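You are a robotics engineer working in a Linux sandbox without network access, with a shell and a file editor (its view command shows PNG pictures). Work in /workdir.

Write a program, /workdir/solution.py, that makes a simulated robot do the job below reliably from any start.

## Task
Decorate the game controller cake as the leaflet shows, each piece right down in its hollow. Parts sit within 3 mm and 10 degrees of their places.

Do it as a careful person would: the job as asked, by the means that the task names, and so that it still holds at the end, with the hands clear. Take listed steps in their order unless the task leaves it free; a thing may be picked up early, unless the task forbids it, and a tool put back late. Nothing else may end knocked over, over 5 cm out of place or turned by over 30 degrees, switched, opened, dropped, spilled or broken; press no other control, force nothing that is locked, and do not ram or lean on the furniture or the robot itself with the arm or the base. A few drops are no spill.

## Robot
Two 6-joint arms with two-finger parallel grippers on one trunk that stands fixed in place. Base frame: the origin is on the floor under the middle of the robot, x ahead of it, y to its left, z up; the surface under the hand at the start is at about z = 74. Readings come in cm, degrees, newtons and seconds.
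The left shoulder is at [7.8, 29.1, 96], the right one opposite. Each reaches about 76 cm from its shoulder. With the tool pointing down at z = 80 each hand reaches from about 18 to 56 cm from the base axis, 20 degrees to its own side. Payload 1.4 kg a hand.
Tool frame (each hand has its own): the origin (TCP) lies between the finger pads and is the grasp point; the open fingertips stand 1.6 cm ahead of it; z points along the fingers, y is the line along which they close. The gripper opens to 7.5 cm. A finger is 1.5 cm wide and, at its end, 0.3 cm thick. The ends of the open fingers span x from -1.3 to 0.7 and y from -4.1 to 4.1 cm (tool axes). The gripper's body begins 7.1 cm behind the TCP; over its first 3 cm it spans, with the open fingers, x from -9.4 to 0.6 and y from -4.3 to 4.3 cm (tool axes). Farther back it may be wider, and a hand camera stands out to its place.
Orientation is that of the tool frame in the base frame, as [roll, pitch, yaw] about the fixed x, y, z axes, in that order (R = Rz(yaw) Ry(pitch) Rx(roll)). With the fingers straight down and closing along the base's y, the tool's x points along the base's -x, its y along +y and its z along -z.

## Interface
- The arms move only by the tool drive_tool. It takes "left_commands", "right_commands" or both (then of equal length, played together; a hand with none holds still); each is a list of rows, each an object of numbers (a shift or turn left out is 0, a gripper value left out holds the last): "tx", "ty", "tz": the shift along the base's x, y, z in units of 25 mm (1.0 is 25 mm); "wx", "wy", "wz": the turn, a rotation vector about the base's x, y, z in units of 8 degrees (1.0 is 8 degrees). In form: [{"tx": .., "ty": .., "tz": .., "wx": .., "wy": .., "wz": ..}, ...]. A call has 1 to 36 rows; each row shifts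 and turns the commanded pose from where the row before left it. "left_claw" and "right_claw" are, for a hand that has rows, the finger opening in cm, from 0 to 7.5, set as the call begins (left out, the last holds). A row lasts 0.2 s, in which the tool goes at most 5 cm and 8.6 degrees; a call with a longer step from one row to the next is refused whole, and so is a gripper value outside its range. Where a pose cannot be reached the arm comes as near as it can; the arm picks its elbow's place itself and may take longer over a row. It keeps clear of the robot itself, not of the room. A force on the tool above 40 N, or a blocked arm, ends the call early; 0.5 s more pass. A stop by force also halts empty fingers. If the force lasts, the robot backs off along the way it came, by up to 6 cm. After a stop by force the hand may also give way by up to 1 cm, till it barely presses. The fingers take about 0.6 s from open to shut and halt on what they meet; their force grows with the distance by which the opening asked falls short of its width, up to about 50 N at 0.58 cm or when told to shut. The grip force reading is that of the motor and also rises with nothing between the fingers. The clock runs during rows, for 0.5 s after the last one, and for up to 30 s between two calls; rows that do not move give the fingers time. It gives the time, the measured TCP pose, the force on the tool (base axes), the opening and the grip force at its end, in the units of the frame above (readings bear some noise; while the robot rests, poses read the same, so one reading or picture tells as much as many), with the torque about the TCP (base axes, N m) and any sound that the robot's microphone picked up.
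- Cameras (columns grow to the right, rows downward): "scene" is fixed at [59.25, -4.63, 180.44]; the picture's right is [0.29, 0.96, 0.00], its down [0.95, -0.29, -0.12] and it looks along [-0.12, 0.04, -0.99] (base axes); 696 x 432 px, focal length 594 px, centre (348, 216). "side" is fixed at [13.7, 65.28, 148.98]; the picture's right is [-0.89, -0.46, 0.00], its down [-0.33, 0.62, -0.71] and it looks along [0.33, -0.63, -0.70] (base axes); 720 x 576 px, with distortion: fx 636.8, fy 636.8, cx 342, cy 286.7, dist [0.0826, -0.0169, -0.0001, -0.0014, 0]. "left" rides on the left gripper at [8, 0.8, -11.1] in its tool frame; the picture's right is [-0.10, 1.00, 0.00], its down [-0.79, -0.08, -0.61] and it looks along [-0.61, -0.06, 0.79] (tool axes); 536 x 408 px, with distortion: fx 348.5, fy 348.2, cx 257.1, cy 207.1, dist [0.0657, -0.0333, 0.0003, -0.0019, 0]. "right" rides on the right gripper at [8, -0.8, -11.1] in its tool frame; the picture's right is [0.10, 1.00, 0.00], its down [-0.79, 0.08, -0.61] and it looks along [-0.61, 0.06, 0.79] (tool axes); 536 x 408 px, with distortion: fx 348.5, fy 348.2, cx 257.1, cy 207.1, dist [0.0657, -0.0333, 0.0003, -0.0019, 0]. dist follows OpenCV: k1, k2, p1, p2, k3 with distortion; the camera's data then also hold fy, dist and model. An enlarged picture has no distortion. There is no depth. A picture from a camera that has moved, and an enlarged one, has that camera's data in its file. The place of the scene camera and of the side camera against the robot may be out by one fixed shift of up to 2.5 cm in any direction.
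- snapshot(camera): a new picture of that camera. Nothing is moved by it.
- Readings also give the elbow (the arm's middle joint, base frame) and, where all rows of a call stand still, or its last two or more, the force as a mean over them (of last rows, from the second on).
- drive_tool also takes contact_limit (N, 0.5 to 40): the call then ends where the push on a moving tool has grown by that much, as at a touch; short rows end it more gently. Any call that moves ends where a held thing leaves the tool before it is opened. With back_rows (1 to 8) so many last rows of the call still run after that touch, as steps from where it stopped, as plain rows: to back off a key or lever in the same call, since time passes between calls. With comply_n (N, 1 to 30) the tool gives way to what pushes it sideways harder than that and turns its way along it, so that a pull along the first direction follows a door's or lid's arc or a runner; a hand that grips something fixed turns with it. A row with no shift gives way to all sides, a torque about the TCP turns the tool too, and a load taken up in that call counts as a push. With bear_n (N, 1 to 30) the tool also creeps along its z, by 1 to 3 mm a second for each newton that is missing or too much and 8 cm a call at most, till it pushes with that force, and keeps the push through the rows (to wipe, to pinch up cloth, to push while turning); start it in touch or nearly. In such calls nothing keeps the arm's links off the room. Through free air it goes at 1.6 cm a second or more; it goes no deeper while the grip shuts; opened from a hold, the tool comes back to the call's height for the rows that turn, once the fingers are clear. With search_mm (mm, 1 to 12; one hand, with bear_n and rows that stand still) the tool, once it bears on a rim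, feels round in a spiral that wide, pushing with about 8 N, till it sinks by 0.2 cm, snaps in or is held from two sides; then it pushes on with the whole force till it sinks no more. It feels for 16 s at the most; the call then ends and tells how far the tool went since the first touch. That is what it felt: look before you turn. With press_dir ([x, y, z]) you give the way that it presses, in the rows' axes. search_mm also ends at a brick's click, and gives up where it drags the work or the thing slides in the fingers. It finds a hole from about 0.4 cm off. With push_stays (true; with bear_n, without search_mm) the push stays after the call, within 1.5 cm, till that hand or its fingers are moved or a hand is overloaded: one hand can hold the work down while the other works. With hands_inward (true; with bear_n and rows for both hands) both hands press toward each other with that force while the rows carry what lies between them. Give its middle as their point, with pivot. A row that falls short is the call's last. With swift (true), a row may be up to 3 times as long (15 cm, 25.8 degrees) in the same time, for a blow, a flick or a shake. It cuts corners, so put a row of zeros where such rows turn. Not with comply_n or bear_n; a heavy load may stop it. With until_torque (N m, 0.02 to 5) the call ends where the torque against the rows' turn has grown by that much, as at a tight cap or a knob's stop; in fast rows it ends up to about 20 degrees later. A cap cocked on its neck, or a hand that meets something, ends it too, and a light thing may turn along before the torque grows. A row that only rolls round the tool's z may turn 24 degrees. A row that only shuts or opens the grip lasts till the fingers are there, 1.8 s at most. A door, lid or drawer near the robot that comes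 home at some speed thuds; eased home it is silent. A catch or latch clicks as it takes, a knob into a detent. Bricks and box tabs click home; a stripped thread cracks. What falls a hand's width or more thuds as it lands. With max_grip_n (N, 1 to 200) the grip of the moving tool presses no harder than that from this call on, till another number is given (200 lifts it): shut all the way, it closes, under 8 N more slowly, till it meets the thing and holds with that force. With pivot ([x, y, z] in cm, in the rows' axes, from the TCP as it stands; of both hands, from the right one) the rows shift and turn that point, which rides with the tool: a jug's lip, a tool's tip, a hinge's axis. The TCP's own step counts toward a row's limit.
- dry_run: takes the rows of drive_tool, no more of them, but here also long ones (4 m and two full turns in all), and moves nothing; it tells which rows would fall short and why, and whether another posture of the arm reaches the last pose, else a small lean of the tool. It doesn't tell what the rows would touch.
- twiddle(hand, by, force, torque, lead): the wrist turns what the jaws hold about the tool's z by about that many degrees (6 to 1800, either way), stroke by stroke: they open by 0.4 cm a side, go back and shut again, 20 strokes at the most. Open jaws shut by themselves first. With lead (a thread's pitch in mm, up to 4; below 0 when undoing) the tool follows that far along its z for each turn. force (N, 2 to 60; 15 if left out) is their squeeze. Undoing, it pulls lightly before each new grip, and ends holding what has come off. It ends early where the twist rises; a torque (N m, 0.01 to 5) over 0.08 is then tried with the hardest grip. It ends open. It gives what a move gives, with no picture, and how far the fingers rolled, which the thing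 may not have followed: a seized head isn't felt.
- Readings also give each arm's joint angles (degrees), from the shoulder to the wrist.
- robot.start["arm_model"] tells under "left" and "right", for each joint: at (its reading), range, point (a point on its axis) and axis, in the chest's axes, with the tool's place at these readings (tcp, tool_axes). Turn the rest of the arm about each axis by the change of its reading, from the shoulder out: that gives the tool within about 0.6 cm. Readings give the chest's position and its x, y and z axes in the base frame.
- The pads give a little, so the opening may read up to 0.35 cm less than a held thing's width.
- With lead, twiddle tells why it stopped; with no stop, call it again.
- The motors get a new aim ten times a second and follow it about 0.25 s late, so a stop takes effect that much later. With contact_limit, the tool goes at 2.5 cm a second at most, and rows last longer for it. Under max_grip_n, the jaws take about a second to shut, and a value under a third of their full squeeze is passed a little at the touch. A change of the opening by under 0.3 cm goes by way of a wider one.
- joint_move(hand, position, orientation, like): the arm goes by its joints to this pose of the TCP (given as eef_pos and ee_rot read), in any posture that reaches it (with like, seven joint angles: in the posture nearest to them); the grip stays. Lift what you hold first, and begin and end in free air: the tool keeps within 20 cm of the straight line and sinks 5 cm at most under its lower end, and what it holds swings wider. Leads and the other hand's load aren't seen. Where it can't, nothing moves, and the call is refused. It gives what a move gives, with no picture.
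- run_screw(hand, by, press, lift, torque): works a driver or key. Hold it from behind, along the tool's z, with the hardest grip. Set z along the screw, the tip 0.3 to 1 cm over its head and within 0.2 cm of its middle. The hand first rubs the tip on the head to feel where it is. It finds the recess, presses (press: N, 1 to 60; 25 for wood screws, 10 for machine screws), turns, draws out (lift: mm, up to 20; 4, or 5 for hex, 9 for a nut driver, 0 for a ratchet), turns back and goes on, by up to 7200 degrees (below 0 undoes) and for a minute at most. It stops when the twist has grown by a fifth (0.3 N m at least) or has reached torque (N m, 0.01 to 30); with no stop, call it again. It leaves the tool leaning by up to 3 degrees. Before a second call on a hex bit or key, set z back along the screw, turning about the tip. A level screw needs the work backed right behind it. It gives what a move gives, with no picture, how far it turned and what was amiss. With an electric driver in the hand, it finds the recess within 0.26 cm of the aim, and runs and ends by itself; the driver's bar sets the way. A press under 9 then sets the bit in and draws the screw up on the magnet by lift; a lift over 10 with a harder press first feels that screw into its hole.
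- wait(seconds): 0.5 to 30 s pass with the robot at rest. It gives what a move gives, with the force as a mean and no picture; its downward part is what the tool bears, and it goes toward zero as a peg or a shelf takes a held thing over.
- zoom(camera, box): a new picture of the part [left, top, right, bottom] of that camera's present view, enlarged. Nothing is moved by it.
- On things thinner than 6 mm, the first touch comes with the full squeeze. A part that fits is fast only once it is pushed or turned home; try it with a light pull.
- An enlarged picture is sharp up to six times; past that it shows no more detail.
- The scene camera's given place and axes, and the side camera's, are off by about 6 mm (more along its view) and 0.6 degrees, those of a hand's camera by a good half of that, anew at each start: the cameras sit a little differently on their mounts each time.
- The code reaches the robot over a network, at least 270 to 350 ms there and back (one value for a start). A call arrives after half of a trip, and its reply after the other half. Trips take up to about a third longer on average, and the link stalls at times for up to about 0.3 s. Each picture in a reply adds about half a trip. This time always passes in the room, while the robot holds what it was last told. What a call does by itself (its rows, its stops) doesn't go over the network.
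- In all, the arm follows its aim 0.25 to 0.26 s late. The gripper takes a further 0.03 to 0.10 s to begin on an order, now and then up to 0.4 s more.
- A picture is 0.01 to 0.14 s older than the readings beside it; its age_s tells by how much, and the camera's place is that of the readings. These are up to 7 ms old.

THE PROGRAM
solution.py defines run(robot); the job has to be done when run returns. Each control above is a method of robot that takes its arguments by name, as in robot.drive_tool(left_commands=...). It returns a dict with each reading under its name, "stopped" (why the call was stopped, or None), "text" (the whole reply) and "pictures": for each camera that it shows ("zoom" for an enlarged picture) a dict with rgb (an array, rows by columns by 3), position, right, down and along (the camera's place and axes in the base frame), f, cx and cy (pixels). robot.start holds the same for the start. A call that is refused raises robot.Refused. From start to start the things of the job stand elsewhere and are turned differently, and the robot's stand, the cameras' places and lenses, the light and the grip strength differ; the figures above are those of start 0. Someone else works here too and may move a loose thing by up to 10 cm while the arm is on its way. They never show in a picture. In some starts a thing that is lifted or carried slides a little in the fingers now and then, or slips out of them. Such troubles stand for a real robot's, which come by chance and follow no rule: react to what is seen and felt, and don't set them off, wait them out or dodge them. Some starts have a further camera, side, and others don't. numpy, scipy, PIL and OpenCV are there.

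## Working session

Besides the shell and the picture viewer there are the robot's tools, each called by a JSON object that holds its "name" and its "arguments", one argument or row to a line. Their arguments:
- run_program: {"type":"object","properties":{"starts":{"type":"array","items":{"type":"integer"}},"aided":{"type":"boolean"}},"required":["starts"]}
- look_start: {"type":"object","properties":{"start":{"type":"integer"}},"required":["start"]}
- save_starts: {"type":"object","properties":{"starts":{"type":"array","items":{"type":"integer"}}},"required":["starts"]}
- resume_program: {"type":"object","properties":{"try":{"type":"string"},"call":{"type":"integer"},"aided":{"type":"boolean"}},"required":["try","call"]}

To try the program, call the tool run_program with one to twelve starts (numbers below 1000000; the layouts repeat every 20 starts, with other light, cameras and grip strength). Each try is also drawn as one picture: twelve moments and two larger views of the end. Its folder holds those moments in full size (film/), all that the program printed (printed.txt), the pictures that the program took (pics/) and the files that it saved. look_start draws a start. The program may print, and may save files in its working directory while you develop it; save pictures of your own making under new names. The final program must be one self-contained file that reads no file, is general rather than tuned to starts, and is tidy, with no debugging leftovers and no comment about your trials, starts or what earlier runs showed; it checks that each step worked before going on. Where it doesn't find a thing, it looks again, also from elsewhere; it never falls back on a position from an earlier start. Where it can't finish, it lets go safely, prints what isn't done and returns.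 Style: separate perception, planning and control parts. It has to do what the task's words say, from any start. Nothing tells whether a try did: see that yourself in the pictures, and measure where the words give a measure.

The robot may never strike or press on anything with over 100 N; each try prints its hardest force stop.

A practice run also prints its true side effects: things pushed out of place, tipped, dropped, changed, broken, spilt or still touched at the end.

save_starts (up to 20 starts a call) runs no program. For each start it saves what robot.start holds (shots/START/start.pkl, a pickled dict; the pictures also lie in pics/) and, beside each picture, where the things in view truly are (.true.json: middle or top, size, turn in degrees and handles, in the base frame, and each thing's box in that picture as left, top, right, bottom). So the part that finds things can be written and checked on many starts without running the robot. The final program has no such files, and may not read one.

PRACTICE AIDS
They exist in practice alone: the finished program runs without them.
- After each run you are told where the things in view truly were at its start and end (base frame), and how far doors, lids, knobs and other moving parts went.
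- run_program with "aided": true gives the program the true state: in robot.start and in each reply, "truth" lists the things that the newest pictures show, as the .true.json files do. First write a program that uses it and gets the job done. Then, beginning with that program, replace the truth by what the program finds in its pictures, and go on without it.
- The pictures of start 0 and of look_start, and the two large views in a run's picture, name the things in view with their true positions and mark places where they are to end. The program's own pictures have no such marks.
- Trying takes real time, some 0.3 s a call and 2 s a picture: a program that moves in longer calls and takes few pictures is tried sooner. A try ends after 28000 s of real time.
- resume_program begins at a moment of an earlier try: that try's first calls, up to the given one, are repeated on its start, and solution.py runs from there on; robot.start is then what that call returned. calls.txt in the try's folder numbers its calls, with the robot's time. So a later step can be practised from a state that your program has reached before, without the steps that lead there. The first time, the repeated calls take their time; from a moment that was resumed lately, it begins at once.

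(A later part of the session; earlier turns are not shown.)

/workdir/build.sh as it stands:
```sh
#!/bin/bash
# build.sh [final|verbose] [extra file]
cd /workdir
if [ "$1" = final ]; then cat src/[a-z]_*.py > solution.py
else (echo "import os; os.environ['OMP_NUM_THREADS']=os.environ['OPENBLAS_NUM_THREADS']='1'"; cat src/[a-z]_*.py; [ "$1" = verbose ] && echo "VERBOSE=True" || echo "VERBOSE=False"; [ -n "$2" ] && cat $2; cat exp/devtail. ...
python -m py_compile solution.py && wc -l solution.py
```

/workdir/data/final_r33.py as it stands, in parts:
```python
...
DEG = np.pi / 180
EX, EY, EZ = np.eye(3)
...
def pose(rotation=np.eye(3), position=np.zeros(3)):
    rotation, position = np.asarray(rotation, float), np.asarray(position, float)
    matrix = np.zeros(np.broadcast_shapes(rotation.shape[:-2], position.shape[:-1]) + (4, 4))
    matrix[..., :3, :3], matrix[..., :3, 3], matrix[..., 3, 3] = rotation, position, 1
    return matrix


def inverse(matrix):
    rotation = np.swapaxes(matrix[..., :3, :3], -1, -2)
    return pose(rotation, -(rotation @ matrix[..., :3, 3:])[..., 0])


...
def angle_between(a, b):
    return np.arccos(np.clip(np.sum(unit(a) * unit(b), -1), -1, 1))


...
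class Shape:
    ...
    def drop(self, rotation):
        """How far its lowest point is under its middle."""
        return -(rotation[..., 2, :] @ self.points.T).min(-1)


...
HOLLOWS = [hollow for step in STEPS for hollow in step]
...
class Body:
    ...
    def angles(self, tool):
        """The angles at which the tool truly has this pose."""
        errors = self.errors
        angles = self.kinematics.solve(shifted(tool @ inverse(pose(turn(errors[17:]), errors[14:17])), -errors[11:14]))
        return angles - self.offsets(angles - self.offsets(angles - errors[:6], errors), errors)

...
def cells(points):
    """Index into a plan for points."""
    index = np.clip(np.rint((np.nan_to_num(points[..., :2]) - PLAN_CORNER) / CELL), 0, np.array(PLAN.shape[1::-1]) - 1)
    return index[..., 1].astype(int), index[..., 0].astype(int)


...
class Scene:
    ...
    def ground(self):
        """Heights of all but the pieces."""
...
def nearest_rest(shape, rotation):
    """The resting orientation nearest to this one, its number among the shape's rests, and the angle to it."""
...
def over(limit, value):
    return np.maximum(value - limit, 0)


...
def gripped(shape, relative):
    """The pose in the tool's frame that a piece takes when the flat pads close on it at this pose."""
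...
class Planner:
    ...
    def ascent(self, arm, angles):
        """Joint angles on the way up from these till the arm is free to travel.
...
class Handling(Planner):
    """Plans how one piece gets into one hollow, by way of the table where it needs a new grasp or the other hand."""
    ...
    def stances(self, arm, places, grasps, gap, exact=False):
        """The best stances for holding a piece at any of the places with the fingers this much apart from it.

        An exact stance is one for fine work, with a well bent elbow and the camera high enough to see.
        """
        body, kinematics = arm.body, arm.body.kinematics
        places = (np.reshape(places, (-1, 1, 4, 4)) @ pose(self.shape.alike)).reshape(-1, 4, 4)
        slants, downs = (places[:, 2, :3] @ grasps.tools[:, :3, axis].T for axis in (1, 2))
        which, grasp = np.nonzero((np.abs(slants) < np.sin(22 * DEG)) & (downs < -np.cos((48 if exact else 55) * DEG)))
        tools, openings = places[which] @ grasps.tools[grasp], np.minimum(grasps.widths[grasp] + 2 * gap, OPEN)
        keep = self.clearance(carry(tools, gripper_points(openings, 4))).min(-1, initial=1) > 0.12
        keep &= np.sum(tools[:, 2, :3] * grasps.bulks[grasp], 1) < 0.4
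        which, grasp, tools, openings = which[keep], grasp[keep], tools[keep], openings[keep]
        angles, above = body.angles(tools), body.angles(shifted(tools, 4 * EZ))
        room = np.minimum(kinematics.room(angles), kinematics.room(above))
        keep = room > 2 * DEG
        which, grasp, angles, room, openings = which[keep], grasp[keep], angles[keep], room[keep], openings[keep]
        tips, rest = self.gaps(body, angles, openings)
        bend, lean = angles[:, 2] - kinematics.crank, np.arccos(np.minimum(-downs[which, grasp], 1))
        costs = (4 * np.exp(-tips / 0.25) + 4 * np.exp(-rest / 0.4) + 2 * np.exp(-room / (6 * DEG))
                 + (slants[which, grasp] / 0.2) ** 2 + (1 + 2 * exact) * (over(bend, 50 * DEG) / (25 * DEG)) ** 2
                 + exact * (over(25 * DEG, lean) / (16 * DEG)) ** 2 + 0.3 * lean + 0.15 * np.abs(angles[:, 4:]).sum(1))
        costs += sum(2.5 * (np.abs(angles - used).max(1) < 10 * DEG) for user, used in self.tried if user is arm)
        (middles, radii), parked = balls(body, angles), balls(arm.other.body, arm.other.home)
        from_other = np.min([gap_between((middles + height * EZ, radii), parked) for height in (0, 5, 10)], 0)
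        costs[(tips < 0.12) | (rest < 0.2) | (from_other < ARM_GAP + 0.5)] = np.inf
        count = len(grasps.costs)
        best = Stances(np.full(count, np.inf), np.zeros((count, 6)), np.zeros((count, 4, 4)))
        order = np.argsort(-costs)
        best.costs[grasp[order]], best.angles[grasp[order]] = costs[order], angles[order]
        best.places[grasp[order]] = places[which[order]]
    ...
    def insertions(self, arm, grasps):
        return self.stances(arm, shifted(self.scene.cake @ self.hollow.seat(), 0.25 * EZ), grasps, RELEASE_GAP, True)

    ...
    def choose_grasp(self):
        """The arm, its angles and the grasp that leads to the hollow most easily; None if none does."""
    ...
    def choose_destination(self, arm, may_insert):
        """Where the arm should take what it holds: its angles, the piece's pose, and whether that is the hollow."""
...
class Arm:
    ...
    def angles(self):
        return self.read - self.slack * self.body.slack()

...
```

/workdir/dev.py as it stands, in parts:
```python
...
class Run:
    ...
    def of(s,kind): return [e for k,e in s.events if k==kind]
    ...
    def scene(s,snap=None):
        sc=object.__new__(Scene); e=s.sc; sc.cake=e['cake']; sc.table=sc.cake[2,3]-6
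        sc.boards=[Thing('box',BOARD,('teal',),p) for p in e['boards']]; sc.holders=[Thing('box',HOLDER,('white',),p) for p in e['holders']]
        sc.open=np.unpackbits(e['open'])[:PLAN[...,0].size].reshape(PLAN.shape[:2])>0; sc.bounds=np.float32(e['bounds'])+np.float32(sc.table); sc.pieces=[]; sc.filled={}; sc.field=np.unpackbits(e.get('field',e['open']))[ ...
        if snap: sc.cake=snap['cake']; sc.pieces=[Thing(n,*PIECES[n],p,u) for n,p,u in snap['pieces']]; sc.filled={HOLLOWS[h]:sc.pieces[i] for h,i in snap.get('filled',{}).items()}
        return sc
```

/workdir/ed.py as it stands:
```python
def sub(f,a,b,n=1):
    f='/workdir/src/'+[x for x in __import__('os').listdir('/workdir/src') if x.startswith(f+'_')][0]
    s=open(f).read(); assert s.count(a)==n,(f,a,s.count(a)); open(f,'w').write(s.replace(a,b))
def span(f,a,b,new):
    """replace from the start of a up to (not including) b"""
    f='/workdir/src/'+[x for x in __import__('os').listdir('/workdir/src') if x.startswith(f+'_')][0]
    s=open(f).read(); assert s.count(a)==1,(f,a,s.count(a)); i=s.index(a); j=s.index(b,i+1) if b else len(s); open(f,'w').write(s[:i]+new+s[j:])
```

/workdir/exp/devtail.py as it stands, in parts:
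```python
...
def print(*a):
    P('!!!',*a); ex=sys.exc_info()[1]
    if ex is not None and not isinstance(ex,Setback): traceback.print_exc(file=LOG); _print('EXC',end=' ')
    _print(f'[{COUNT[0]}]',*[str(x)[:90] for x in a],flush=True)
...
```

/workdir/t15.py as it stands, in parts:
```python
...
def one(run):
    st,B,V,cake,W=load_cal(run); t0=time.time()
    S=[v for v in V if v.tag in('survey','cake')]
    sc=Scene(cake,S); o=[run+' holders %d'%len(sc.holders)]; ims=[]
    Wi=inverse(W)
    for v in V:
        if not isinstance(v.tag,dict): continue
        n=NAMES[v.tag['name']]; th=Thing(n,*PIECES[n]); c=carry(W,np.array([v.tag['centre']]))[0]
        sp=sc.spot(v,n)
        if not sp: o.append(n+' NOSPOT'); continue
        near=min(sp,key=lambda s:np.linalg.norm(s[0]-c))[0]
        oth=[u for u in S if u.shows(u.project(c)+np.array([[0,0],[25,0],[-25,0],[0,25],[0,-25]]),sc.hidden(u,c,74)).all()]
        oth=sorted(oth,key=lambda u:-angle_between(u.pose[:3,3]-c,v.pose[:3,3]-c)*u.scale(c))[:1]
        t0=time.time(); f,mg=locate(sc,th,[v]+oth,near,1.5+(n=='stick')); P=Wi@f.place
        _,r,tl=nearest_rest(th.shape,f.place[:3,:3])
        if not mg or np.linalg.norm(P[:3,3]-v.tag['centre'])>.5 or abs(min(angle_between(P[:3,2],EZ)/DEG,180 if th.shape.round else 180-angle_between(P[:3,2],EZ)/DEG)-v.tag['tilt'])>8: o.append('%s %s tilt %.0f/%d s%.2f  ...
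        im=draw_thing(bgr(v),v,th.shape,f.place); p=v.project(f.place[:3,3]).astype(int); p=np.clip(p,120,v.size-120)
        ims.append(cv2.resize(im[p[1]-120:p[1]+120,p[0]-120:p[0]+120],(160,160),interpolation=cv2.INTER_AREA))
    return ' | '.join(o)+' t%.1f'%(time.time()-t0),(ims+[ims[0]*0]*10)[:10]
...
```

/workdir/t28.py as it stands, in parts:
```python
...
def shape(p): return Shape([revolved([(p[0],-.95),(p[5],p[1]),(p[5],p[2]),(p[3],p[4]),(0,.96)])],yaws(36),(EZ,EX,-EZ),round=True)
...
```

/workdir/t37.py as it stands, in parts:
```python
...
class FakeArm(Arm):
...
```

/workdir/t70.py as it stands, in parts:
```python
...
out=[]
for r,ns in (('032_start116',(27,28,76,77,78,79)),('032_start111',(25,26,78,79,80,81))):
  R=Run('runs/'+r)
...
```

```bash
cd /workdir && cat > e_tmp.py <<'E'
from ed import *
sub('g','''        An exact stance is one for fine work, with a well bent elbow and the camera high enough to see.
''','''        An exact stance is one for fine work: elbow well bent, wrist not beyond the fingers, camera high enough to see.
''')
sub('g','''        costs += sum(2.5 * (np.abs(angles - used)''','''        costs += exact * (over(np.pi, angles[:, 1:4].sum(1)) / (11 * DEG)) ** 2
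        costs += sum(2.5 * (np.abs(angles - used)''')
E
python e_tmp.py; awk 'length>120' src/*.py; export OMP_NUM_THREADS=1 OPENBLAS_NUM_THREADS=1; (timeout 560 python t44.py 300 316 > /tmp/new.txt 2>&1 &) ; SRC=/workdir/data/src_r33 timeout 560 python t44.py 300 316 > /tmp/old.txt 2>&1; sleep 20; paste /tmp/old.txt /tmp/new.txt | cut -c1-330
```

```text
300 022_start0 [1, 2, 2, 1, 1, 1, 1, 1, 1]	300 022_start0 [1, 2, 2, 1, 1, 1, 1, 1, 1]
301 022_start15 [1, 1, 1, 1, 1, 1, 1, 1, 1]	301 022_start15 [1, 1, 1, 1, 1, 1, 1, 1, 1]
302 024_start48 [1, 1, 1, 1, 2, 1, 1, 2, 1]	302 024_start48 [1, 1, 1, 1, 2, 1, 1, 2, 1]
303 023_start42 [1, 2, 1, 1, 1, 1, 2, 1, 1]	303 023_start42 [1, 2, 1, 1, 1, 1, 2, 1, 1]
304 024_start48 [1, 1, 1, 2, 1, 1, 1, 1, 1]	304 024_start48 [1, 1, 1, 2, 1, 1, 1, 1, 1]
305 022_start19 [1, 3, 1, 2, 2, 1, 1, 2, 1]	305 022_start19 [1, 3, 1, 2, 2, 1, 1, 2, 1]
306 024_start51 [1, 1, 2, 1, 1, 1, 2, 1, 1]	306 024_start51 [1, 1, 2, 1, 1, 1, 2, 1, 1]
307 024_start54 [1, 1, 2, 1, 1, 1, 1, 1, 1]	307 024_start54 [1, 1, 2, 1, 1, 1, 1, 1, 1]
308 024_start45 [1, 1, 2, 1, 1, 1, 1, 2, 1]	308 024_start45 [1, 1, 2, 1, 1, 1, 1, 2, 1]
309 024_start43 [1, 1, 1, 1, 1, 1, 1, 1, 1]	309 024_start43 [1, 1, 1, 1, 1, 1, 1, 1, 1]
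310 022_start13 [1, 1, 1, 1, 1, 1, 1, 1, 2]	310 022_start13 [1, 1, 1, 1, 1, 1, 1, 1, 2]
311 022_start19 [1, 2, 1, 1, 1, 2, 1, 1, 1]	311 022_start19 [1, 2, 1, 1, 1, 2, 1, 1, 1]
312 022_start0 [1, 1, 2, 1, 1, 1, 1, 1, 1]	312 022_start0 [1, 1, 2, 1, 1, 1, 1, 1, 1]
313 022_start19 [1, 1, 1, 3, 1, 1, 1, 1, 1]	313 022_start19 [1, 1, 1, 3, 1, 1, 1, 1, 1]
314 023_start44 [2, 2, 1, 1, 1, 1, 1, 2, 1]	314 023_start44 [2, 2, 1, 1, 1, 1, 1, 2, 1]
315 024_start45 [1, 1, 1, 1, 1, 1, 1, 1, 1]	315 024_start45 [1, 1, 1, 1, 1, 1, 1, 1, 1]
```

```bash
cd /workdir && cat > t71.py <<'E'
from t37 import *
for run,n in(('034_start122',99),('034_start120',92),('032_start111',111),('032_start119',102),('032_start119',121)):
    R=Run('runs/'+run); A={h:FakeArm(h,R.B[h]) for h in R.B}; A['left'].other,A['right'].other=A['right'],A['left']; arms=list(A.values())
    e=[e for e in R.of('locate') if e['views'][-1]['n']<=n][-1]; sc=R.scene(e['scene']); piece=sc.pieces[e['index']]; piece.pose=e['place']
    hollow=[h for h in HOLLOWS if h.piece==piece.name and h not in sc.filled][0]; print(run,piece.name,'tilt %.0f'%(angle_between(piece.pose[:3,2],EZ)/DEG))
    for step in range(5):
        for a in arms: a.read,a.piece,a.opening=a.home,None,7.5
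        H=Handling(sc,arms,piece,hollow,[]); a,q,gr=H.choose_grasp()
        a.read=q; a.opening=gr.widths[0]; a.piece,a.grasp=piece,gr; a.hold=gripped(piece.shape,inverse(a.tool)@piece.pose); a.read=H.ascent(a,q)[-1]
        q2,place,final=H.choose_destination(a,True)
        print('   ','lr'[arms.index(a)],place[:3,3],'tilt %.0f'%(angle_between(place[:3,2],EZ)/DEG),final,*['| bend %.0f inward %.0f side %.0f roll %.0f'%((x[2]-a.kinematics.crank)/DEG,x[1:4].sum()/DEG-180,x[4]/DEG,x[5]/DEG) for x in (q,q2)],'direct %.1f'%H.insertions(a,replace(a.grasp,tools=inverse(a.hold)[None])).costs[0])
        if final: break
        piece.pose=pose(nearest_rest(piece.shape,place[:3,:3])[0],place[:3,3]); piece.pose[2,3]=sc.ground()[cells(place[:3,3])]+piece.shape.drop(piece.pose[:3,:3])
E
python t71.py; echo OLD; SRC=/workdir/data/src_r33 python t71.py
```

```text
034_start122 pink button tilt 90
    r [ 60.47 -12.1   80.49] tilt 0 True | bend 120 inward -56 side 6 roll 4 | bend 36 inward -14 side 38 roll -106 direct 4.2
034_start120 pink button tilt 90
    r [58.57 -7.13 80.18] tilt 0 True | bend 134 inward -49 side 9 roll 8 | bend 45 inward -12 side 33 roll -114 direct 3.5
032_start111 orange button tilt 90
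    r [ 54.76 -15.04  80.37] tilt 0 True | bend 121 inward -50 side 5 roll 1 | bend 62 inward -4 side -36 roll 97 direct 2.7
032_start119 orange button tilt 90
    l [54.3   4.15 80.4 ] tilt 0 True | bend 99 inward -50 side -4 roll -6 | bend 44 inward -5 side 38 roll -105 direct 3.1
032_start119 green button tilt 90
    r [54.2  -0.85 80.4 ] tilt 0 True | bend 129 inward -31 side 45 roll 50 | bend 41 inward -11 side -37 roll 104 direct 3.3
OLD
034_start122 pink button tilt 90
    r [ 60.47 -12.1   80.49] tilt 0 True | bend 120 inward -56 side 6 roll 4 | bend 36 inward -14 side 38 roll -106 direct 4.2
034_start120 pink button tilt 90
    r [58.57 -7.13 80.18] tilt 0 True | bend 134 inward -49 side 9 roll 8 | bend 45 inward -12 side 33 roll -114 direct 3.5
032_start111 orange button tilt 90
    r [ 54.76 -15.04  80.37] tilt 0 True | bend 121 inward -50 side 5 roll 1 | bend 62 inward -4 side -36 roll 97 direct 2.7
032_start119 orange button tilt 90
    l [54.3   4.15 80.4 ] tilt 0 True | bend 99 inward -50 side -4 roll -6 | bend 44 inward -5 side 38 roll -105 direct 3.1
032_start119 green button tilt 90
    r [54.2  -0.85 80.4 ] tilt 0 True | bend 129 inward -31 side 45 roll 50 | bend 41 inward -11 side -37 roll 104 direct 3.3
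```

```bash
cd /workdir && cat > e_tmp.py <<'E'
from ed import *
sub('g','''        An exact stance is one for fine work: elbow well bent, wrist not beyond the fingers, camera high enough to see.
''','''        An exact stance is one for fine work: the elbow well bent, the camera high enough to see but not over the piece.
''')
sub('g','''        costs += exact * (over(np.pi, angles[:, 1:4].sum(1)) / (11 * DEG)) ** 2
''','''        costs += exact * (over(0, backs[which, grasp]) / 0.18) ** 2
''')
sub('g','''        slants, downs = (places[:, 2, :3] @ grasps.tools[:, :3, axis].T for axis in (1, 2))''','''        backs, slants, downs = (places[:, 2, :3] @ grasps.tools[:, :3, axis].T for axis in range(3))''')
E
python e_tmp.py; awk 'length>120' src/*.py; export OMP_NUM_THREADS=1 OPENBLAS_NUM_THREADS=1; (timeout 560 python t44.py 300 316 > /tmp/new.txt 2>&1 &) ; python t71.py; sleep 200;  paste /tmp/old.txt /tmp/new.txt | cut -c1-330
```

```text
034_start122 pink button tilt 90
    r [27.25 -6.25 75.01] tilt 13 False | bend 113 inward -48 side 5 roll 4 | bend 62 inward 26 side -14 roll 27 direct inf
    r [ 60.47 -12.1   80.49] tilt 0 True | bend 127 inward -28 side 19 roll 34 | bend 46 inward -33 side 2 roll 2 direct 1.3
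034_start120 pink button tilt 90
    r [ 36.5 -45.   74.7] tilt 13 False | bend 127 inward -42 side 7 roll 8 | bend 114 inward -1 side -34 roll 94 direct inf
    r [58.57 -7.13 80.18] tilt 0 True | bend 125 inward -28 side 1 roll 5 | bend 46 inward -28 side -4 roll -4 direct 1.3
032_start111 orange button tilt 90
    r [ 36.25 -45.5   74.88] tilt 13 False | bend 113 inward -43 side 5 roll 1 | bend 115 inward -2 side -30 roll 94 direct inf
    r [ 54.76 -15.04  80.37] tilt 0 True | bend 117 inward -20 side -0 roll -5 | bend 59 inward -19 side -6 roll -19 direct 1.0
032_start119 orange button tilt 90
    r [30.5   0.   74.91] tilt 13 False | bend 92 inward 10 side -28 roll 65 | bend 122 inward -37 side 32 roll 36 direct inf
    l [54.3   4.15 80.4 ] tilt 0 True | bend 112 inward -26 side -5 roll -11 | bend 52 inward -24 side 15 roll 24 direct 1.3
032_start119 green button tilt 90
    r [ 35.75 -13.5   74.91] tilt 13 False | bend 125 inward -28 side 38 roll 49 | bend 75 inward 19 side -26 roll 44 direct inf
    r [54.2  -0.85 80.4 ] tilt 0 True | bend 125 inward -31 side 0 roll -1 | bend 50 inward -31 side -1 roll -4 direct 1.2
300 022_start0 [1, 2, 2, 1, 1, 1, 1, 1, 1]	300 022_start0 [1, 2, 2, 1, 1, 1, 2, 1, 1]
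301 022_start15 [1, 1, 1, 1, 1, 1, 1, 1, 1]	301 022_start15 [1, 1, 1, 1, 1, 1, 1, 1, 1]
302 024_start48 [1, 1, 1, 1, 2, 1, 1, 2, 1]	302 024_start48 [1, 1, 1, 1, 2, 1, 1, 2, 2]
303 023_start42 [1, 2, 1, 1, 1, 1, 2, 1, 1]	303 023_start42 [1, 2, 1, 1, 1, 2, 3, 1, 1]
304 024_start48 [1, 1, 1, 2, 1, 1, 1, 1, 1]	304 024_start48 [1, 1, 1, 3, 1, 1, 1, 1, 1]
305 022_start19 [1, 3, 1, 2, 2, 1, 1, 2, 1]	305 022_start19 [1, 3, 1, 2, 3, 1, 1, 2, 1]
306 024_start51 [1, 1, 2, 1, 1, 1, 2, 1, 1]	306 024_start51 [1, 1, 2, 2, 1, 1, 2, 1, 1]
307 024_start54 [1, 1, 2, 1, 1, 1, 1, 1, 1]	307 024_start54 [1, 1, 2, 1, 1, 1, 1, 1, 1]
308 024_start45 [1, 1, 2, 1, 1, 1, 1, 2, 1]	308 024_start45 [1, 1, 2, 1, 1, 1, 1, 2, 2]
309 024_start43 [1, 1, 1, 1, 1, 1, 1, 1, 1]	309 024_start43 [1, 1, 1, 1, 1, 1, 2, 1, 1]
310 022_start13 [1, 1, 1, 1, 1, 1, 1, 1, 2]	310 022_start13 [1, 1, 1, 1, 1, 1, 1, 1, 2]
311 022_start19 [1, 2, 1, 1, 1, 2, 1, 1, 1]	311 022_start19 [1, 2, 1, 1, 1, 2, 1, 1, 1]
312 022_start0 [1, 1, 2, 1, 1, 1, 1, 1, 1]	312 022_start0 [1, 1, 2, 1, 1, 1, 2, 1, 1]
313 022_start19 [1, 1, 1, 3, 1, 1, 1, 1, 1]	
314 023_start44 [2, 2, 1, 1, 1, 1, 1, 2, 1]	
315 024_start45 [1, 1, 1, 1, 1, 1, 1, 1, 1]	
```

```bash
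cd /workdir && sleep 60; tail -4 /tmp/new.txt; ./build.sh dev; rm -rf runs/032_*/pics runs/033_*/pics
```

```text
312 022_start0 [1, 1, 2, 1, 1, 1, 2, 1, 1]
313 022_start19 [1, 1, 1, 3, 1, 2, 1, 1, 1]
314 023_start44 [2, 2, 1, 1, 1, 1, 1, 2, 1]
315 024_start45 [1, 1, 1, 2, 1, 1, 2, 1, 1]
2522 solution.py
```

{"name": "run_program", "arguments": {
  "starts": [140,142,144,131,133,139,135]
}}

```text
start 140: the program ran to its end; ended at 1035 s after 549 calls; force stops 0; side effects: none; picture: runs/035_start140/film.png
truly, at the start (base frame, cm): controller cake middle [52.2, 2.0, 77.0], turned -88.0 degrees; pink sugar button middle [48.4, -15.7, 75.0], turned -161.0 degrees; green sugar button middle [63.9, -20.9, 75.0], turned -156.0 degrees; yellow sugar button middle [58.1, -36.9, 75.0], turned 138.0 degrees; orange sugar button middle [37.9, -26.6, 75.0], turned 19.0 degrees; sugar cross middle [44.3, 38.8, 75.9], turned -108.0 degrees; sugar bar middle [38.4, 26.1, 74.9], turned 84.0 degrees; chocolate thumb stick middle [50.8, 26.9, 77.4], turned -21.0 degrees; sugar bar middle [36.5, 30.6, 74.9], turned -129.0 degrees; chocolate thumb stick middle [36.3, 15.3, 76.4], turned 73.0 degrees; red sugar button middle [46.5, -30.5, 75.9], turned 90.0 degrees; button board middle [51.5, -26.5, 74.5], turned -90.0 degrees; stick board middle [52.5, 30.7, 75.4], turned -90.0 degrees; folded blue t-shirt middle [49.2, 77.1, 77.1], turned -89.0 degrees
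truly, at the end (base frame, cm): controller cake middle [52.2, 2.0, 77.0], turned -88.0 degrees; pink sugar button middle [57.3, -6.6, 80.3], turned 128.0 degrees; green sugar button middle [54.9, -9.2, 80.3], turned -147.0 degrees; yellow sugar button middle [52.3, -6.9, 80.4], turned -143.0 degrees; orange sugar button middle [54.8, -4.2, 80.3], turned 38.0 degrees; sugar cross middle [54.4, 10.9, 80.3], turned -88.0 degrees; sugar bar middle [55.9, 0.2, 80.3], turned 92.0 degrees; chocolate thumb stick middle [49.7, 6.0, 80.4], turned -41.0 degrees; sugar bar middle [55.8, 4.2, 80.3], turned -86.0 degrees; chocolate thumb stick middle [50.0, -2.0, 80.4], turned 55.0 degrees; red sugar button middle [46.5, -30.5, 75.9], turned 90.0 degrees; button board middle [51.5, -26.5, 74.5], turned -90.0 degrees; stick board middle [52.5, 30.7, 75.4], turned -90.0 degrees
[159] All pieces are in place.

start 142: the program ran to its end; ended at 1076 s after 560 calls; force stops 0; side effects: none; picture: runs/035_start142/film.png
truly, at the start (base frame, cm): controller cake middle [52.8, -1.9, 77.0], turned -88.0 degrees; pink sugar button middle [48.4, -21.5, 75.0], turned -162.0 degrees; green sugar button middle [37.9, 0.4, 75.0], turned -95.0 degrees; yellow sugar button middle [42.5, -25.8, 75.9], turned -133.0 degrees; orange sugar button middle [53.3, -44.1, 75.0], turned -149.0 degrees; sugar cross middle [42.6, 37.1, 74.9], turned 36.0 degrees; sugar bar middle [43.0, 25.9, 75.9], turned -161.0 degrees; chocolate thumb stick middle [62.5, 29.3, 76.4], turned 79.0 degrees; sugar bar middle [53.7, 18.7, 75.9], turned 111.0 degrees; chocolate thumb stick middle [62.5, 18.2, 76.4], turned 135.0 degrees; red sugar button middle [46.5, -35.5, 75.9], turned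 90.0 degrees; button board middle [51.5, -31.5, 74.5], turned -90.0 degrees; folded blue t-shirt middle [49.2, 72.1, 77.1], turned -89.0 degrees; stick board middle [51.5, 24.5, 75.4], turned -90.0 degrees; folded navy t-shirt middle [49.5, 72.5, 75.0], turned -91.0 degrees
truly, at the end (base frame, cm): controller cake middle [52.8, -1.9, 77.0], turned -88.0 degrees; pink sugar button middle [57.9, -10.6, 80.3], turned -163.0 degrees; green sugar button middle [55.4, -13.2, 80.3], turned -114.0 degrees; yellow sugar button middle [52.8, -10.8, 80.3], turned -9.0 degrees; orange sugar button middle [55.3, -8.2, 80.3], turned -113.0 degrees; sugar cross middle [54.9, 7.0, 80.3], turned 1.0 degrees; sugar bar middle [56.4, -3.7, 80.3], turned -89.0 degrees; chocolate thumb stick middle [50.5, -6.0, 80.4], turned 47.0 degrees; sugar bar middle [56.3, 0.2, 80.3], turned 93.0 degrees; chocolate thumb stick middle [50.3, 2.0, 80.4], turned 124.0 degrees; red sugar button middle [46.5, -35.5, 75.9], turned 90.0 degrees; button board middle [51.5, -31.5, 74.5], turned -90.0 degrees; stick board middle [51.5, 24.5, 75.4], turned -90.0 degrees
[155] stick: the stick doesn't seem to sit right
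[159] All pieces are in place.

start 144: the program ran to its end; ended at 1050 s after 545 calls; force stops 0; side effects: none; picture: runs/035_start144/film.png
truly, at the start (base frame, cm): controller cake middle [45.6, -9.5, 77.0], turned 172.0 degrees; pink sugar button middle [55.6, -47.2, 75.0], turned -1.0 degrees; green sugar button middle [44.7, -26.5, 75.0], turned 146.0 degrees; yellow sugar button middle [60.1, -26.1, 75.0], turned -56.0 degrees; orange sugar button middle [53.2, -25.4, 75.0], turned 87.0 degrees; sugar cross middle [45.2, 31.7, 74.9], turned -59.0 degrees; sugar bar middle [40.4, 24.8, 74.9], turned 40.0 degrees; chocolate thumb stick middle [54.3, 19.9, 77.4], turned -142.0 degrees; sugar bar middle [50.6, 26.0, 75.9], turned 180.0 degrees; chocolate thumb stick middle [58.5, 12.4, 77.4], turned -149.0 degrees; red sugar button middle [46.5, -40.5, 75.9], turned 90.0 degrees; button board middle [51.5, -36.5, 74.5], turned -90.0 degrees; folded blue t-shirt middle [49.2, 67.1, 77.1], turned -89.0 degrees; folded navy t-shirt middle [49.5, 67.5, 75.0], turned -91.0 degrees; stick board middle [51.5, 19.5, 75.4], turned -90.0 degrees
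truly, at the end (base frame, cm): controller cake middle [45.6, -9.5, 77.0], turned 172.0 degrees; pink sugar button middle [36.2, -13.1, 80.3], turned -117.0 degrees; green sugar button middle [34.1, -10.3, 80.3], turned 103.0 degrees; yellow sugar button middle [37.0, -8.1, 80.4], turned -100.0 degrees; orange sugar button middle [39.0, -11.0, 80.3], turned -149.0 degrees; sugar cross middle [54.0, -13.0, 80.3], turned -8.0 degrees; sugar bar middle [47.1, -13.3, 80.3], turned -9.0 degrees; chocolate thumb stick middle [42.0, -6.5, 80.4], turned -169.0 degrees; sugar bar middle [43.1, -12.7, 80.3], turned 173.0 degrees; chocolate thumb stick middle [50.0, -7.7, 80.4], turned -164.0 degrees; red sugar button middle [46.5, -40.5, 75.9], turned 90.0 degrees; button board middle [51.5, -36.5, 74.5], turned -90.0 degrees; stick board middle [51.5, 19.5, 75.4], turned -90.0 degrees
[158] All pieces are in place.

start 131: the program ran to its end; ended at 1291 s after 700 calls; force stops 0; side effects: none; picture: runs/035_start131/film.png
truly, at the start (base frame, cm): controller cake middle [51.5, -8.5, 77.0], turned -90.0 degrees; pink sugar button middle [42.8, -39.9, 75.9], turned -170.0 degrees; green sugar button middle [59.6, -32.4, 75.9], turned -136.0 degrees; yellow sugar button middle [64.2, -39.9, 75.0], turned -143.0 degrees; orange sugar button middle [56.2, -26.4, 75.0], turned -178.0 degrees; sugar cross middle [63.6, 28.6, 74.9], turned 124.0 degrees; sugar bar middle [36.3, 6.8, 74.9], turned -99.0 degrees; chocolate thumb stick middle [39.1, 19.8, 76.4], turned 131.0 degrees; sugar bar middle [53.3, 29.6, 74.6], turned -9.0 degrees; chocolate thumb stick middle [46.2, 11.2, 77.4], turned -96.0 degrees; red sugar button middle [46.5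, -40.5, 75.9], turned 90.0 degrees; button board middle [51.5, -36.5, 74.5], turned -90.0 degrees; folded blue t-shirt middle [49.2, 67.1, 77.1], turned -89.0 degrees; folded navy t-shirt middle [49.5, 67.5, 75.0], turned -91.0 degrees; stick board middle [51.5, 19.5, 75.4], turned -90.0 degrees
truly, at the end (base frame, cm): controller cake middle [54.2, -7.2, 77.0], turned -90.0 degrees; pink sugar button middle [59.2, -16.0, 80.3], turned -154.0 degrees; green sugar button middle [56.7, -18.4, 80.3], turned -128.0 degrees; yellow sugar button middle [54.1, -16.0, 80.4], turned -109.0 degrees; orange sugar button middle [56.6, -13.5, 80.3], turned 9.0 degrees; sugar cross middle [56.5, 1.7, 80.3], turned 90.0 degrees; sugar bar middle [57.7, -9.1, 80.3], turned -90.0 degrees; chocolate thumb stick middle [51.7, -3.1, 80.4], turned 109.0 degrees; sugar bar middle [57.7, -5.1, 80.3], turned 91.0 degrees; chocolate thumb stick middle [51.8, -11.1, 80.4], turned -125.0 degrees; red sugar button middle [46.5, -40.5, 75.9], turned 90.0 degrees; button board middle [51.5, -36.5, 74.5], turned -90.0 degrees; stick board middle [51.5, 19.5, 75.4], turned -90.0 degrees
[206] All pieces are in place.

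start 133: the program ran to its end; ended at 951 s after 522 calls; force stops 0; side effects: none; picture: runs/035_start133/film.png
truly, at the start (base frame, cm): controller cake middle [42.0, -7.0, 77.0], turned 14.0 degrees; pink sugar button middle [58.0, -31.9, 75.9], turned -9.0 degrees; green sugar button middle [66.5, -38.4, 75.0], turned 77.0 degrees; yellow sugar button middle [58.0, -44.5, 75.0], turned -172.0 degrees; orange sugar button middle [41.1, -29.3, 75.0], turned 93.0 degrees; sugar cross middle [67.5, 37.5, 75.4], turned -97.0 degrees; sugar bar middle [50.8, 13.3, 74.9], turned -174.0 degrees; chocolate thumb stick middle [45.3, 11.6, 76.4], turned 115.0 degrees; sugar bar middle [41.7, 34.1, 74.9], turned -171.0 degrees; chocolate thumb stick middle [39.4, 28.5, 76.4], turned 53.0 degrees; red sugar button middle [48.0, -35.7, 75.9], turned 91.0 degrees; button board middle [52.9, -31.6, 74.5], turned -89.0 degrees; folded blue t-shirt middle [49.2, 72.1, 77.1], turned -89.0 degrees; folded navy t-shirt middle [49.5, 72.5, 75.0], turned -91.0 degrees; stick board middle [58.5, 25.9, 75.4], turned -84.0 degrees
truly, at the end (base frame, cm): controller cake middle [42.0, -7.0, 77.0], turned 14.0 degrees; pink sugar button middle [49.3, -0.1, 80.3], turned 7.0 degrees; green sugar button middle [52.3, -2.0, 80.3], turned 113.0 degrees; yellow sugar button middle [50.5, -5.0, 80.4], turned -140.0 degrees; orange sugar button middle [47.5, -3.1, 80.3], turned -172.0 degrees; sugar cross middle [32.8, -6.9, 80.3], turned -166.0 degrees; sugar bar middle [43.1, -3.0, 80.3], turned -165.0 degrees; chocolate thumb stick middle [46.5, -8.3, 80.4], turned 110.0 degrees; sugar bar middle [39.3, -4.1, 80.3], turned -166.0 degrees; chocolate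 thumb stick middle [38.7, -10.3, 80.4], turned -1.0 degrees; red sugar button middle [48.0, -35.7, 75.9], turned 91.0 degrees; button board middle [52.9, -31.6, 74.5], turned -89.0 degrees; stick board middle [58.5, 25.9, 75.4], turned -84.0 degrees
[158] All pieces are in place.

start 139: the program ran to its end; ended at 1223 s after 617 calls; force stops 0; side effects: none; picture: runs/035_start139/film.png
truly, at the start (base frame, cm): controller cake middle [51.5, 11.5, 77.0], turned -90.0 degrees; pink sugar button middle [40.0, -10.7, 75.0], turned 13.0 degrees; green sugar button middle [56.1, -28.8, 74.9], turned 105.0 degrees; yellow sugar button middle [51.9, -15.7, 75.9], turned -161.0 degrees; orange sugar button middle [44.0, -7.4, 75.0], turned -175.0 degrees; sugar cross middle [51.9, 42.3, 75.9], turned 175.0 degrees; sugar bar middle [64.8, 41.4, 74.9], turned 11.0 degrees; chocolate thumb stick middle [35.8, 21.8, 76.4], turned 18.0 degrees; sugar bar middle [41.1, 38.3, 75.4], turned 167.0 degrees; chocolate thumb stick middle [43.3, 51.6, 76.4], turned -125.0 degrees; red sugar button middle [47.5, -21.8, 75.9], turned 94.0 degrees; stick board middle [51.9, 39.1, 75.4], turned -92.0 degrees; button board middle [52.2, -17.4, 74.5], turned -86.0 degrees
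truly, at the end (base frame, cm): controller cake middle [51.5, 11.5, 77.0], turned -90.0 degrees; pink sugar button middle [56.3, 2.7, 80.3], turned 24.0 degrees; green sugar button middle [53.8, 0.2, 80.3], turned 4.0 degrees; yellow sugar button middle [51.4, 2.8, 80.4], turned 180.0 degrees; orange sugar button middle [54.0, 5.1, 80.3], turned 112.0 degrees; sugar cross middle [53.9, 20.3, 80.3], turned -180.0 degrees; sugar bar middle [55.0, 9.4, 80.3], turned -91.0 degrees; chocolate thumb stick middle [49.2, 15.5, 80.4], turned 29.0 degrees; sugar bar middle [55.2, 13.5, 80.3], turned -90.0 degrees; chocolate thumb stick middle [49.2, 7.5, 80.4], turned -171.0 degrees; red sugar button middle [47.5, -21.8, 75.9], turned 94.0 degrees; stick board middle [51.9, 39.1, 75.4], turned -92.0 degrees; button board middle [52.2, -17.4, 74.5], turned -86.0 degrees
[169] All pieces are in place.

start 135: the program ran to its end; ended at 972 s after 530 calls; force stops 0; side effects: none; picture: runs/035_start135/film.png
truly, at the start (base frame, cm): controller cake middle [52.2, 0.2, 77.0], turned -88.0 degrees; pink sugar button middle [51.0, -32.2, 75.9], turned 156.0 degrees; green sugar button middle [48.9, -26.3, 75.9], turned 137.0 degrees; yellow sugar button middle [37.2, 6.2, 75.0], turned 179.0 degrees; orange sugar button middle [52.5, -21.4, 75.9], turned 164.0 degrees; sugar cross middle [43.7, 39.4, 74.9], turned 75.0 degrees; sugar bar middle [35.4, 21.1, 74.9], turned -15.0 degrees; chocolate thumb stick middle [36.7, 31.8, 76.4], turned -130.0 degrees; sugar bar middle [55.4, 37.6, 75.3], turned 71.0 degrees; chocolate thumb stick middle [64.0, 29.5, 75.2], turned 44.0 degrees; red sugar button middle [47.4, -30.6, 75.9], turned 87.0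 degrees; stick board middle [52.1, 27.9, 75.4], turned -92.0 degrees; button board middle [52.6, -26.8, 74.5], turned -93.0 degrees
truly, at the end (base frame, cm): controller cake middle [52.2, 0.2, 77.0], turned -88.0 degrees; pink sugar button middle [57.3, -8.4, 80.3], turned -179.0 degrees; green sugar button middle [54.8, -11.0, 80.3], turned -173.0 degrees; yellow sugar button middle [52.2, -8.6, 80.4], turned 160.0 degrees; orange sugar button middle [54.7, -6.1, 80.3], turned 172.0 degrees; sugar cross middle [54.3, 9.1, 80.3], turned 2.0 degrees; sugar bar middle [55.8, -1.7, 80.3], turned 93.0 degrees; chocolate thumb stick middle [49.6, 4.2, 80.4], turned -161.0 degrees; sugar bar middle [55.6, 2.3, 80.3], turned -88.0 degrees; chocolate thumb stick middle [49.9, -3.8, 80.4], turned 85.0 degrees; red sugar button middle [47.4, -30.6, 75.9], turned 87.0 degrees; stick board middle [52.1, 27.9, 75.4], turned -92.0 degrees; button board middle [52.6, -26.8, 74.5], turned -93.0 degrees
[156] All pieces are in place.
```

```bash
cd /workdir && cp -r src data/src_r35; for r in runs/035_*; do echo "== $r"; grep -E "MISSED|SHORT|DRY|STOPPED|SOUND|NO VIEW|SEARCH|FOLLOW|CAKE MOVED|!!!|LAYOVER|UNCLEAR" $r/log.txt | grep -v "All pieces" | cut -c1-140; done; grep -B12 -A8 "seem to sit" runs/035_start142/log.txt | cut -c1-140
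```

```text
== runs/035_start131
[24|58] CAKE MOVED 0.91/175 -> 0.14/163 0.81
[84|201]   MISSED [-0.05 -0.13 -0.23]
[88|216]   MISSED [-0.11  0.02 -0.52]
[103|263]   MISSED [-0.18 -0.14 -0.64]
[112|288] dest [31.5  -7.5  74.69] tilt 13 LAYOVER bend 121 lean 55
[149|406] dest [31.5   7.5  74.71] tilt 90 LAYOVER bend 44 lean -1
[155|430] dest [37.25 -3.5  74.83] tilt 13 LAYOVER bend 99 lean 45
[165|468]   MISSED [-0.45 -0.15 -0.92]
== runs/035_start133
[118|315] dest [ 32.25 -51.5   75.12] tilt 13 LAYOVER bend 58 lean -31
== runs/035_start135
[131|365] dest [ 31.   -14.    74.93] tilt 76 LAYOVER bend 75 lean 36
== runs/035_start139
[44|100] locate green button [ 55.49 -30.27  74.85] tilt 180 s[0.92 0.9 ] UNCLEAR el [56, 25] [0.4 0. ]
[97|261] dest [31.25  7.25 74.9 ] tilt 90 LAYOVER bend 49 lean 3
[103|284] dest [ 36.   -14.    74.86] tilt 0 LAYOVER bend 80 lean -36
[118|335] dest [31.   -7.   75.03] tilt 103 LAYOVER bend 62 lean -26
[124|360] dest [ 36.   -14.    75.03] tilt 13 LAYOVER bend 112 lean -31
== runs/035_start140
[36|82] locate pink button [ 49.23 -16.11  74.69] tilt 90 s[0.83 0.82] UNCLEAR el [62, 26] [0.  0.4]
[90|238] dest [31.5  -7.5  74.69] tilt 90 LAYOVER bend 97 lean -6
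[96|261] dest [28.5   6.75 74.82] tilt 13 LAYOVER bend 116 lean 48
== runs/035_start142
[38|87] locate pink button [ 47.37 -22.83  74.84] tilt 90 s[0.9  0.88] UNCLEAR el [63, 32] [0.  0.6]
[72|183]   MISSED [-0.45  0.52 -0.92]
[90|239] dest [31.5  -7.5  74.78] tilt 90 LAYOVER bend 102 lean 1
[96|262] dest [31.  14.  74.9] tilt 13 LAYOVER bend 82 lean -33
[155|455] !!! stick: the stick doesn't seem to sit right
== runs/035_start144
[109|302] dest [ 33.5 -50.   75.1] tilt 90 LAYOVER bend 90 lean 1
[115|325] dest [ 28.25 -55.75  75.23] tilt 13 LAYOVER bend 60 lean -32
[149|436]   check_hold [-0.03 -0.    0.01] [ 0.2  0.1 -0.1] s [0.94] 196
[149|436] dest [50.1  -7.38 80.47] tilt 0 IN bend 58 lean 38
[151|442]   measure [-0.06  0.06  0.04] [-0.  -0.2  0. ] s [0.89 0.9 ] 207
[151|442]     over seat [ 0.23 -0.22  3.99] tilt 0.6 yaw -30.0
[151|445]     line_up [ 0.66 -0.18  0.23] -> [-0.04 -0.01  0.03] 3
[153|447]   measure [-0.03  0.02  0.02] [-0.1  0.1 -0.1] s [0.89 0.85] 203
[153|447]     over seat [0.18 0.06 2.46] tilt 0.1 yaw -27.8
[153|448]     line_up [0.05 0.08 0.01] -> [-0.03 -0.01  0.02] 1
[153|449]   dip 1.22 sunk [ 0.08 -0.07  0.44] F [0.9, -1.9, 0.6]
[153|451]   ENTERED [-0.03  0.02  1.88]
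[154|454]     rims left [0. 0. 0.] 0.61/25 0.71/25 doubt 0.06
[155|455] seated? stick [-0.04 -0.18  0.07] [-0.8 -0.8  0.5] [0.87 0.69] 143
[155|455] !!! stick: the stick doesn't seem to sit right
[157|461]     rims right [-0.15  0.14 -0.06] 0.81/31 0.81/31 doubt 0.01
[157|461] locate stick [50.19 -7.38 80.14] tilt 0 s[0.8  0.83] clear el [52, 39] 
[159|468]     rims right [-0.03 -0.01 -0.1 ] 0.75/31 0.75/31 doubt 0.01
[159|469] seated? cross [-0.01 -0.01  0.  ] [0.4 0.3 0.1] [0.87 0.84] 89
[159|469] seated? bar [0.   0.01 0.02] [-0.3 -0.1  0.4] [0.8  0.77] 51
[159|469] seated? bar [0.   0.05 0.01] [ 0.2  0.  -0.1] [0.82 0.76] 51
[159|469] seated? pink button [ 0.03 -0.   -0.02] [-0.1 -0.  -0. ] [0.72 0.61] 30
[159|469] seated? orange button [ 0.    0.   -0.02] [-0.  -0.1 -0. ] [0.82 0.79] 46
```

```bash
cd /workdir && ./build.sh final && cp solution.py data/final_r35.py && md5sum solution.py; rm -rf runs/034_*/pics runs/035_*/pics
```

```text
2412 solution.py
14aa83ad2762bd5446a83085c8622e06  solution.py
```

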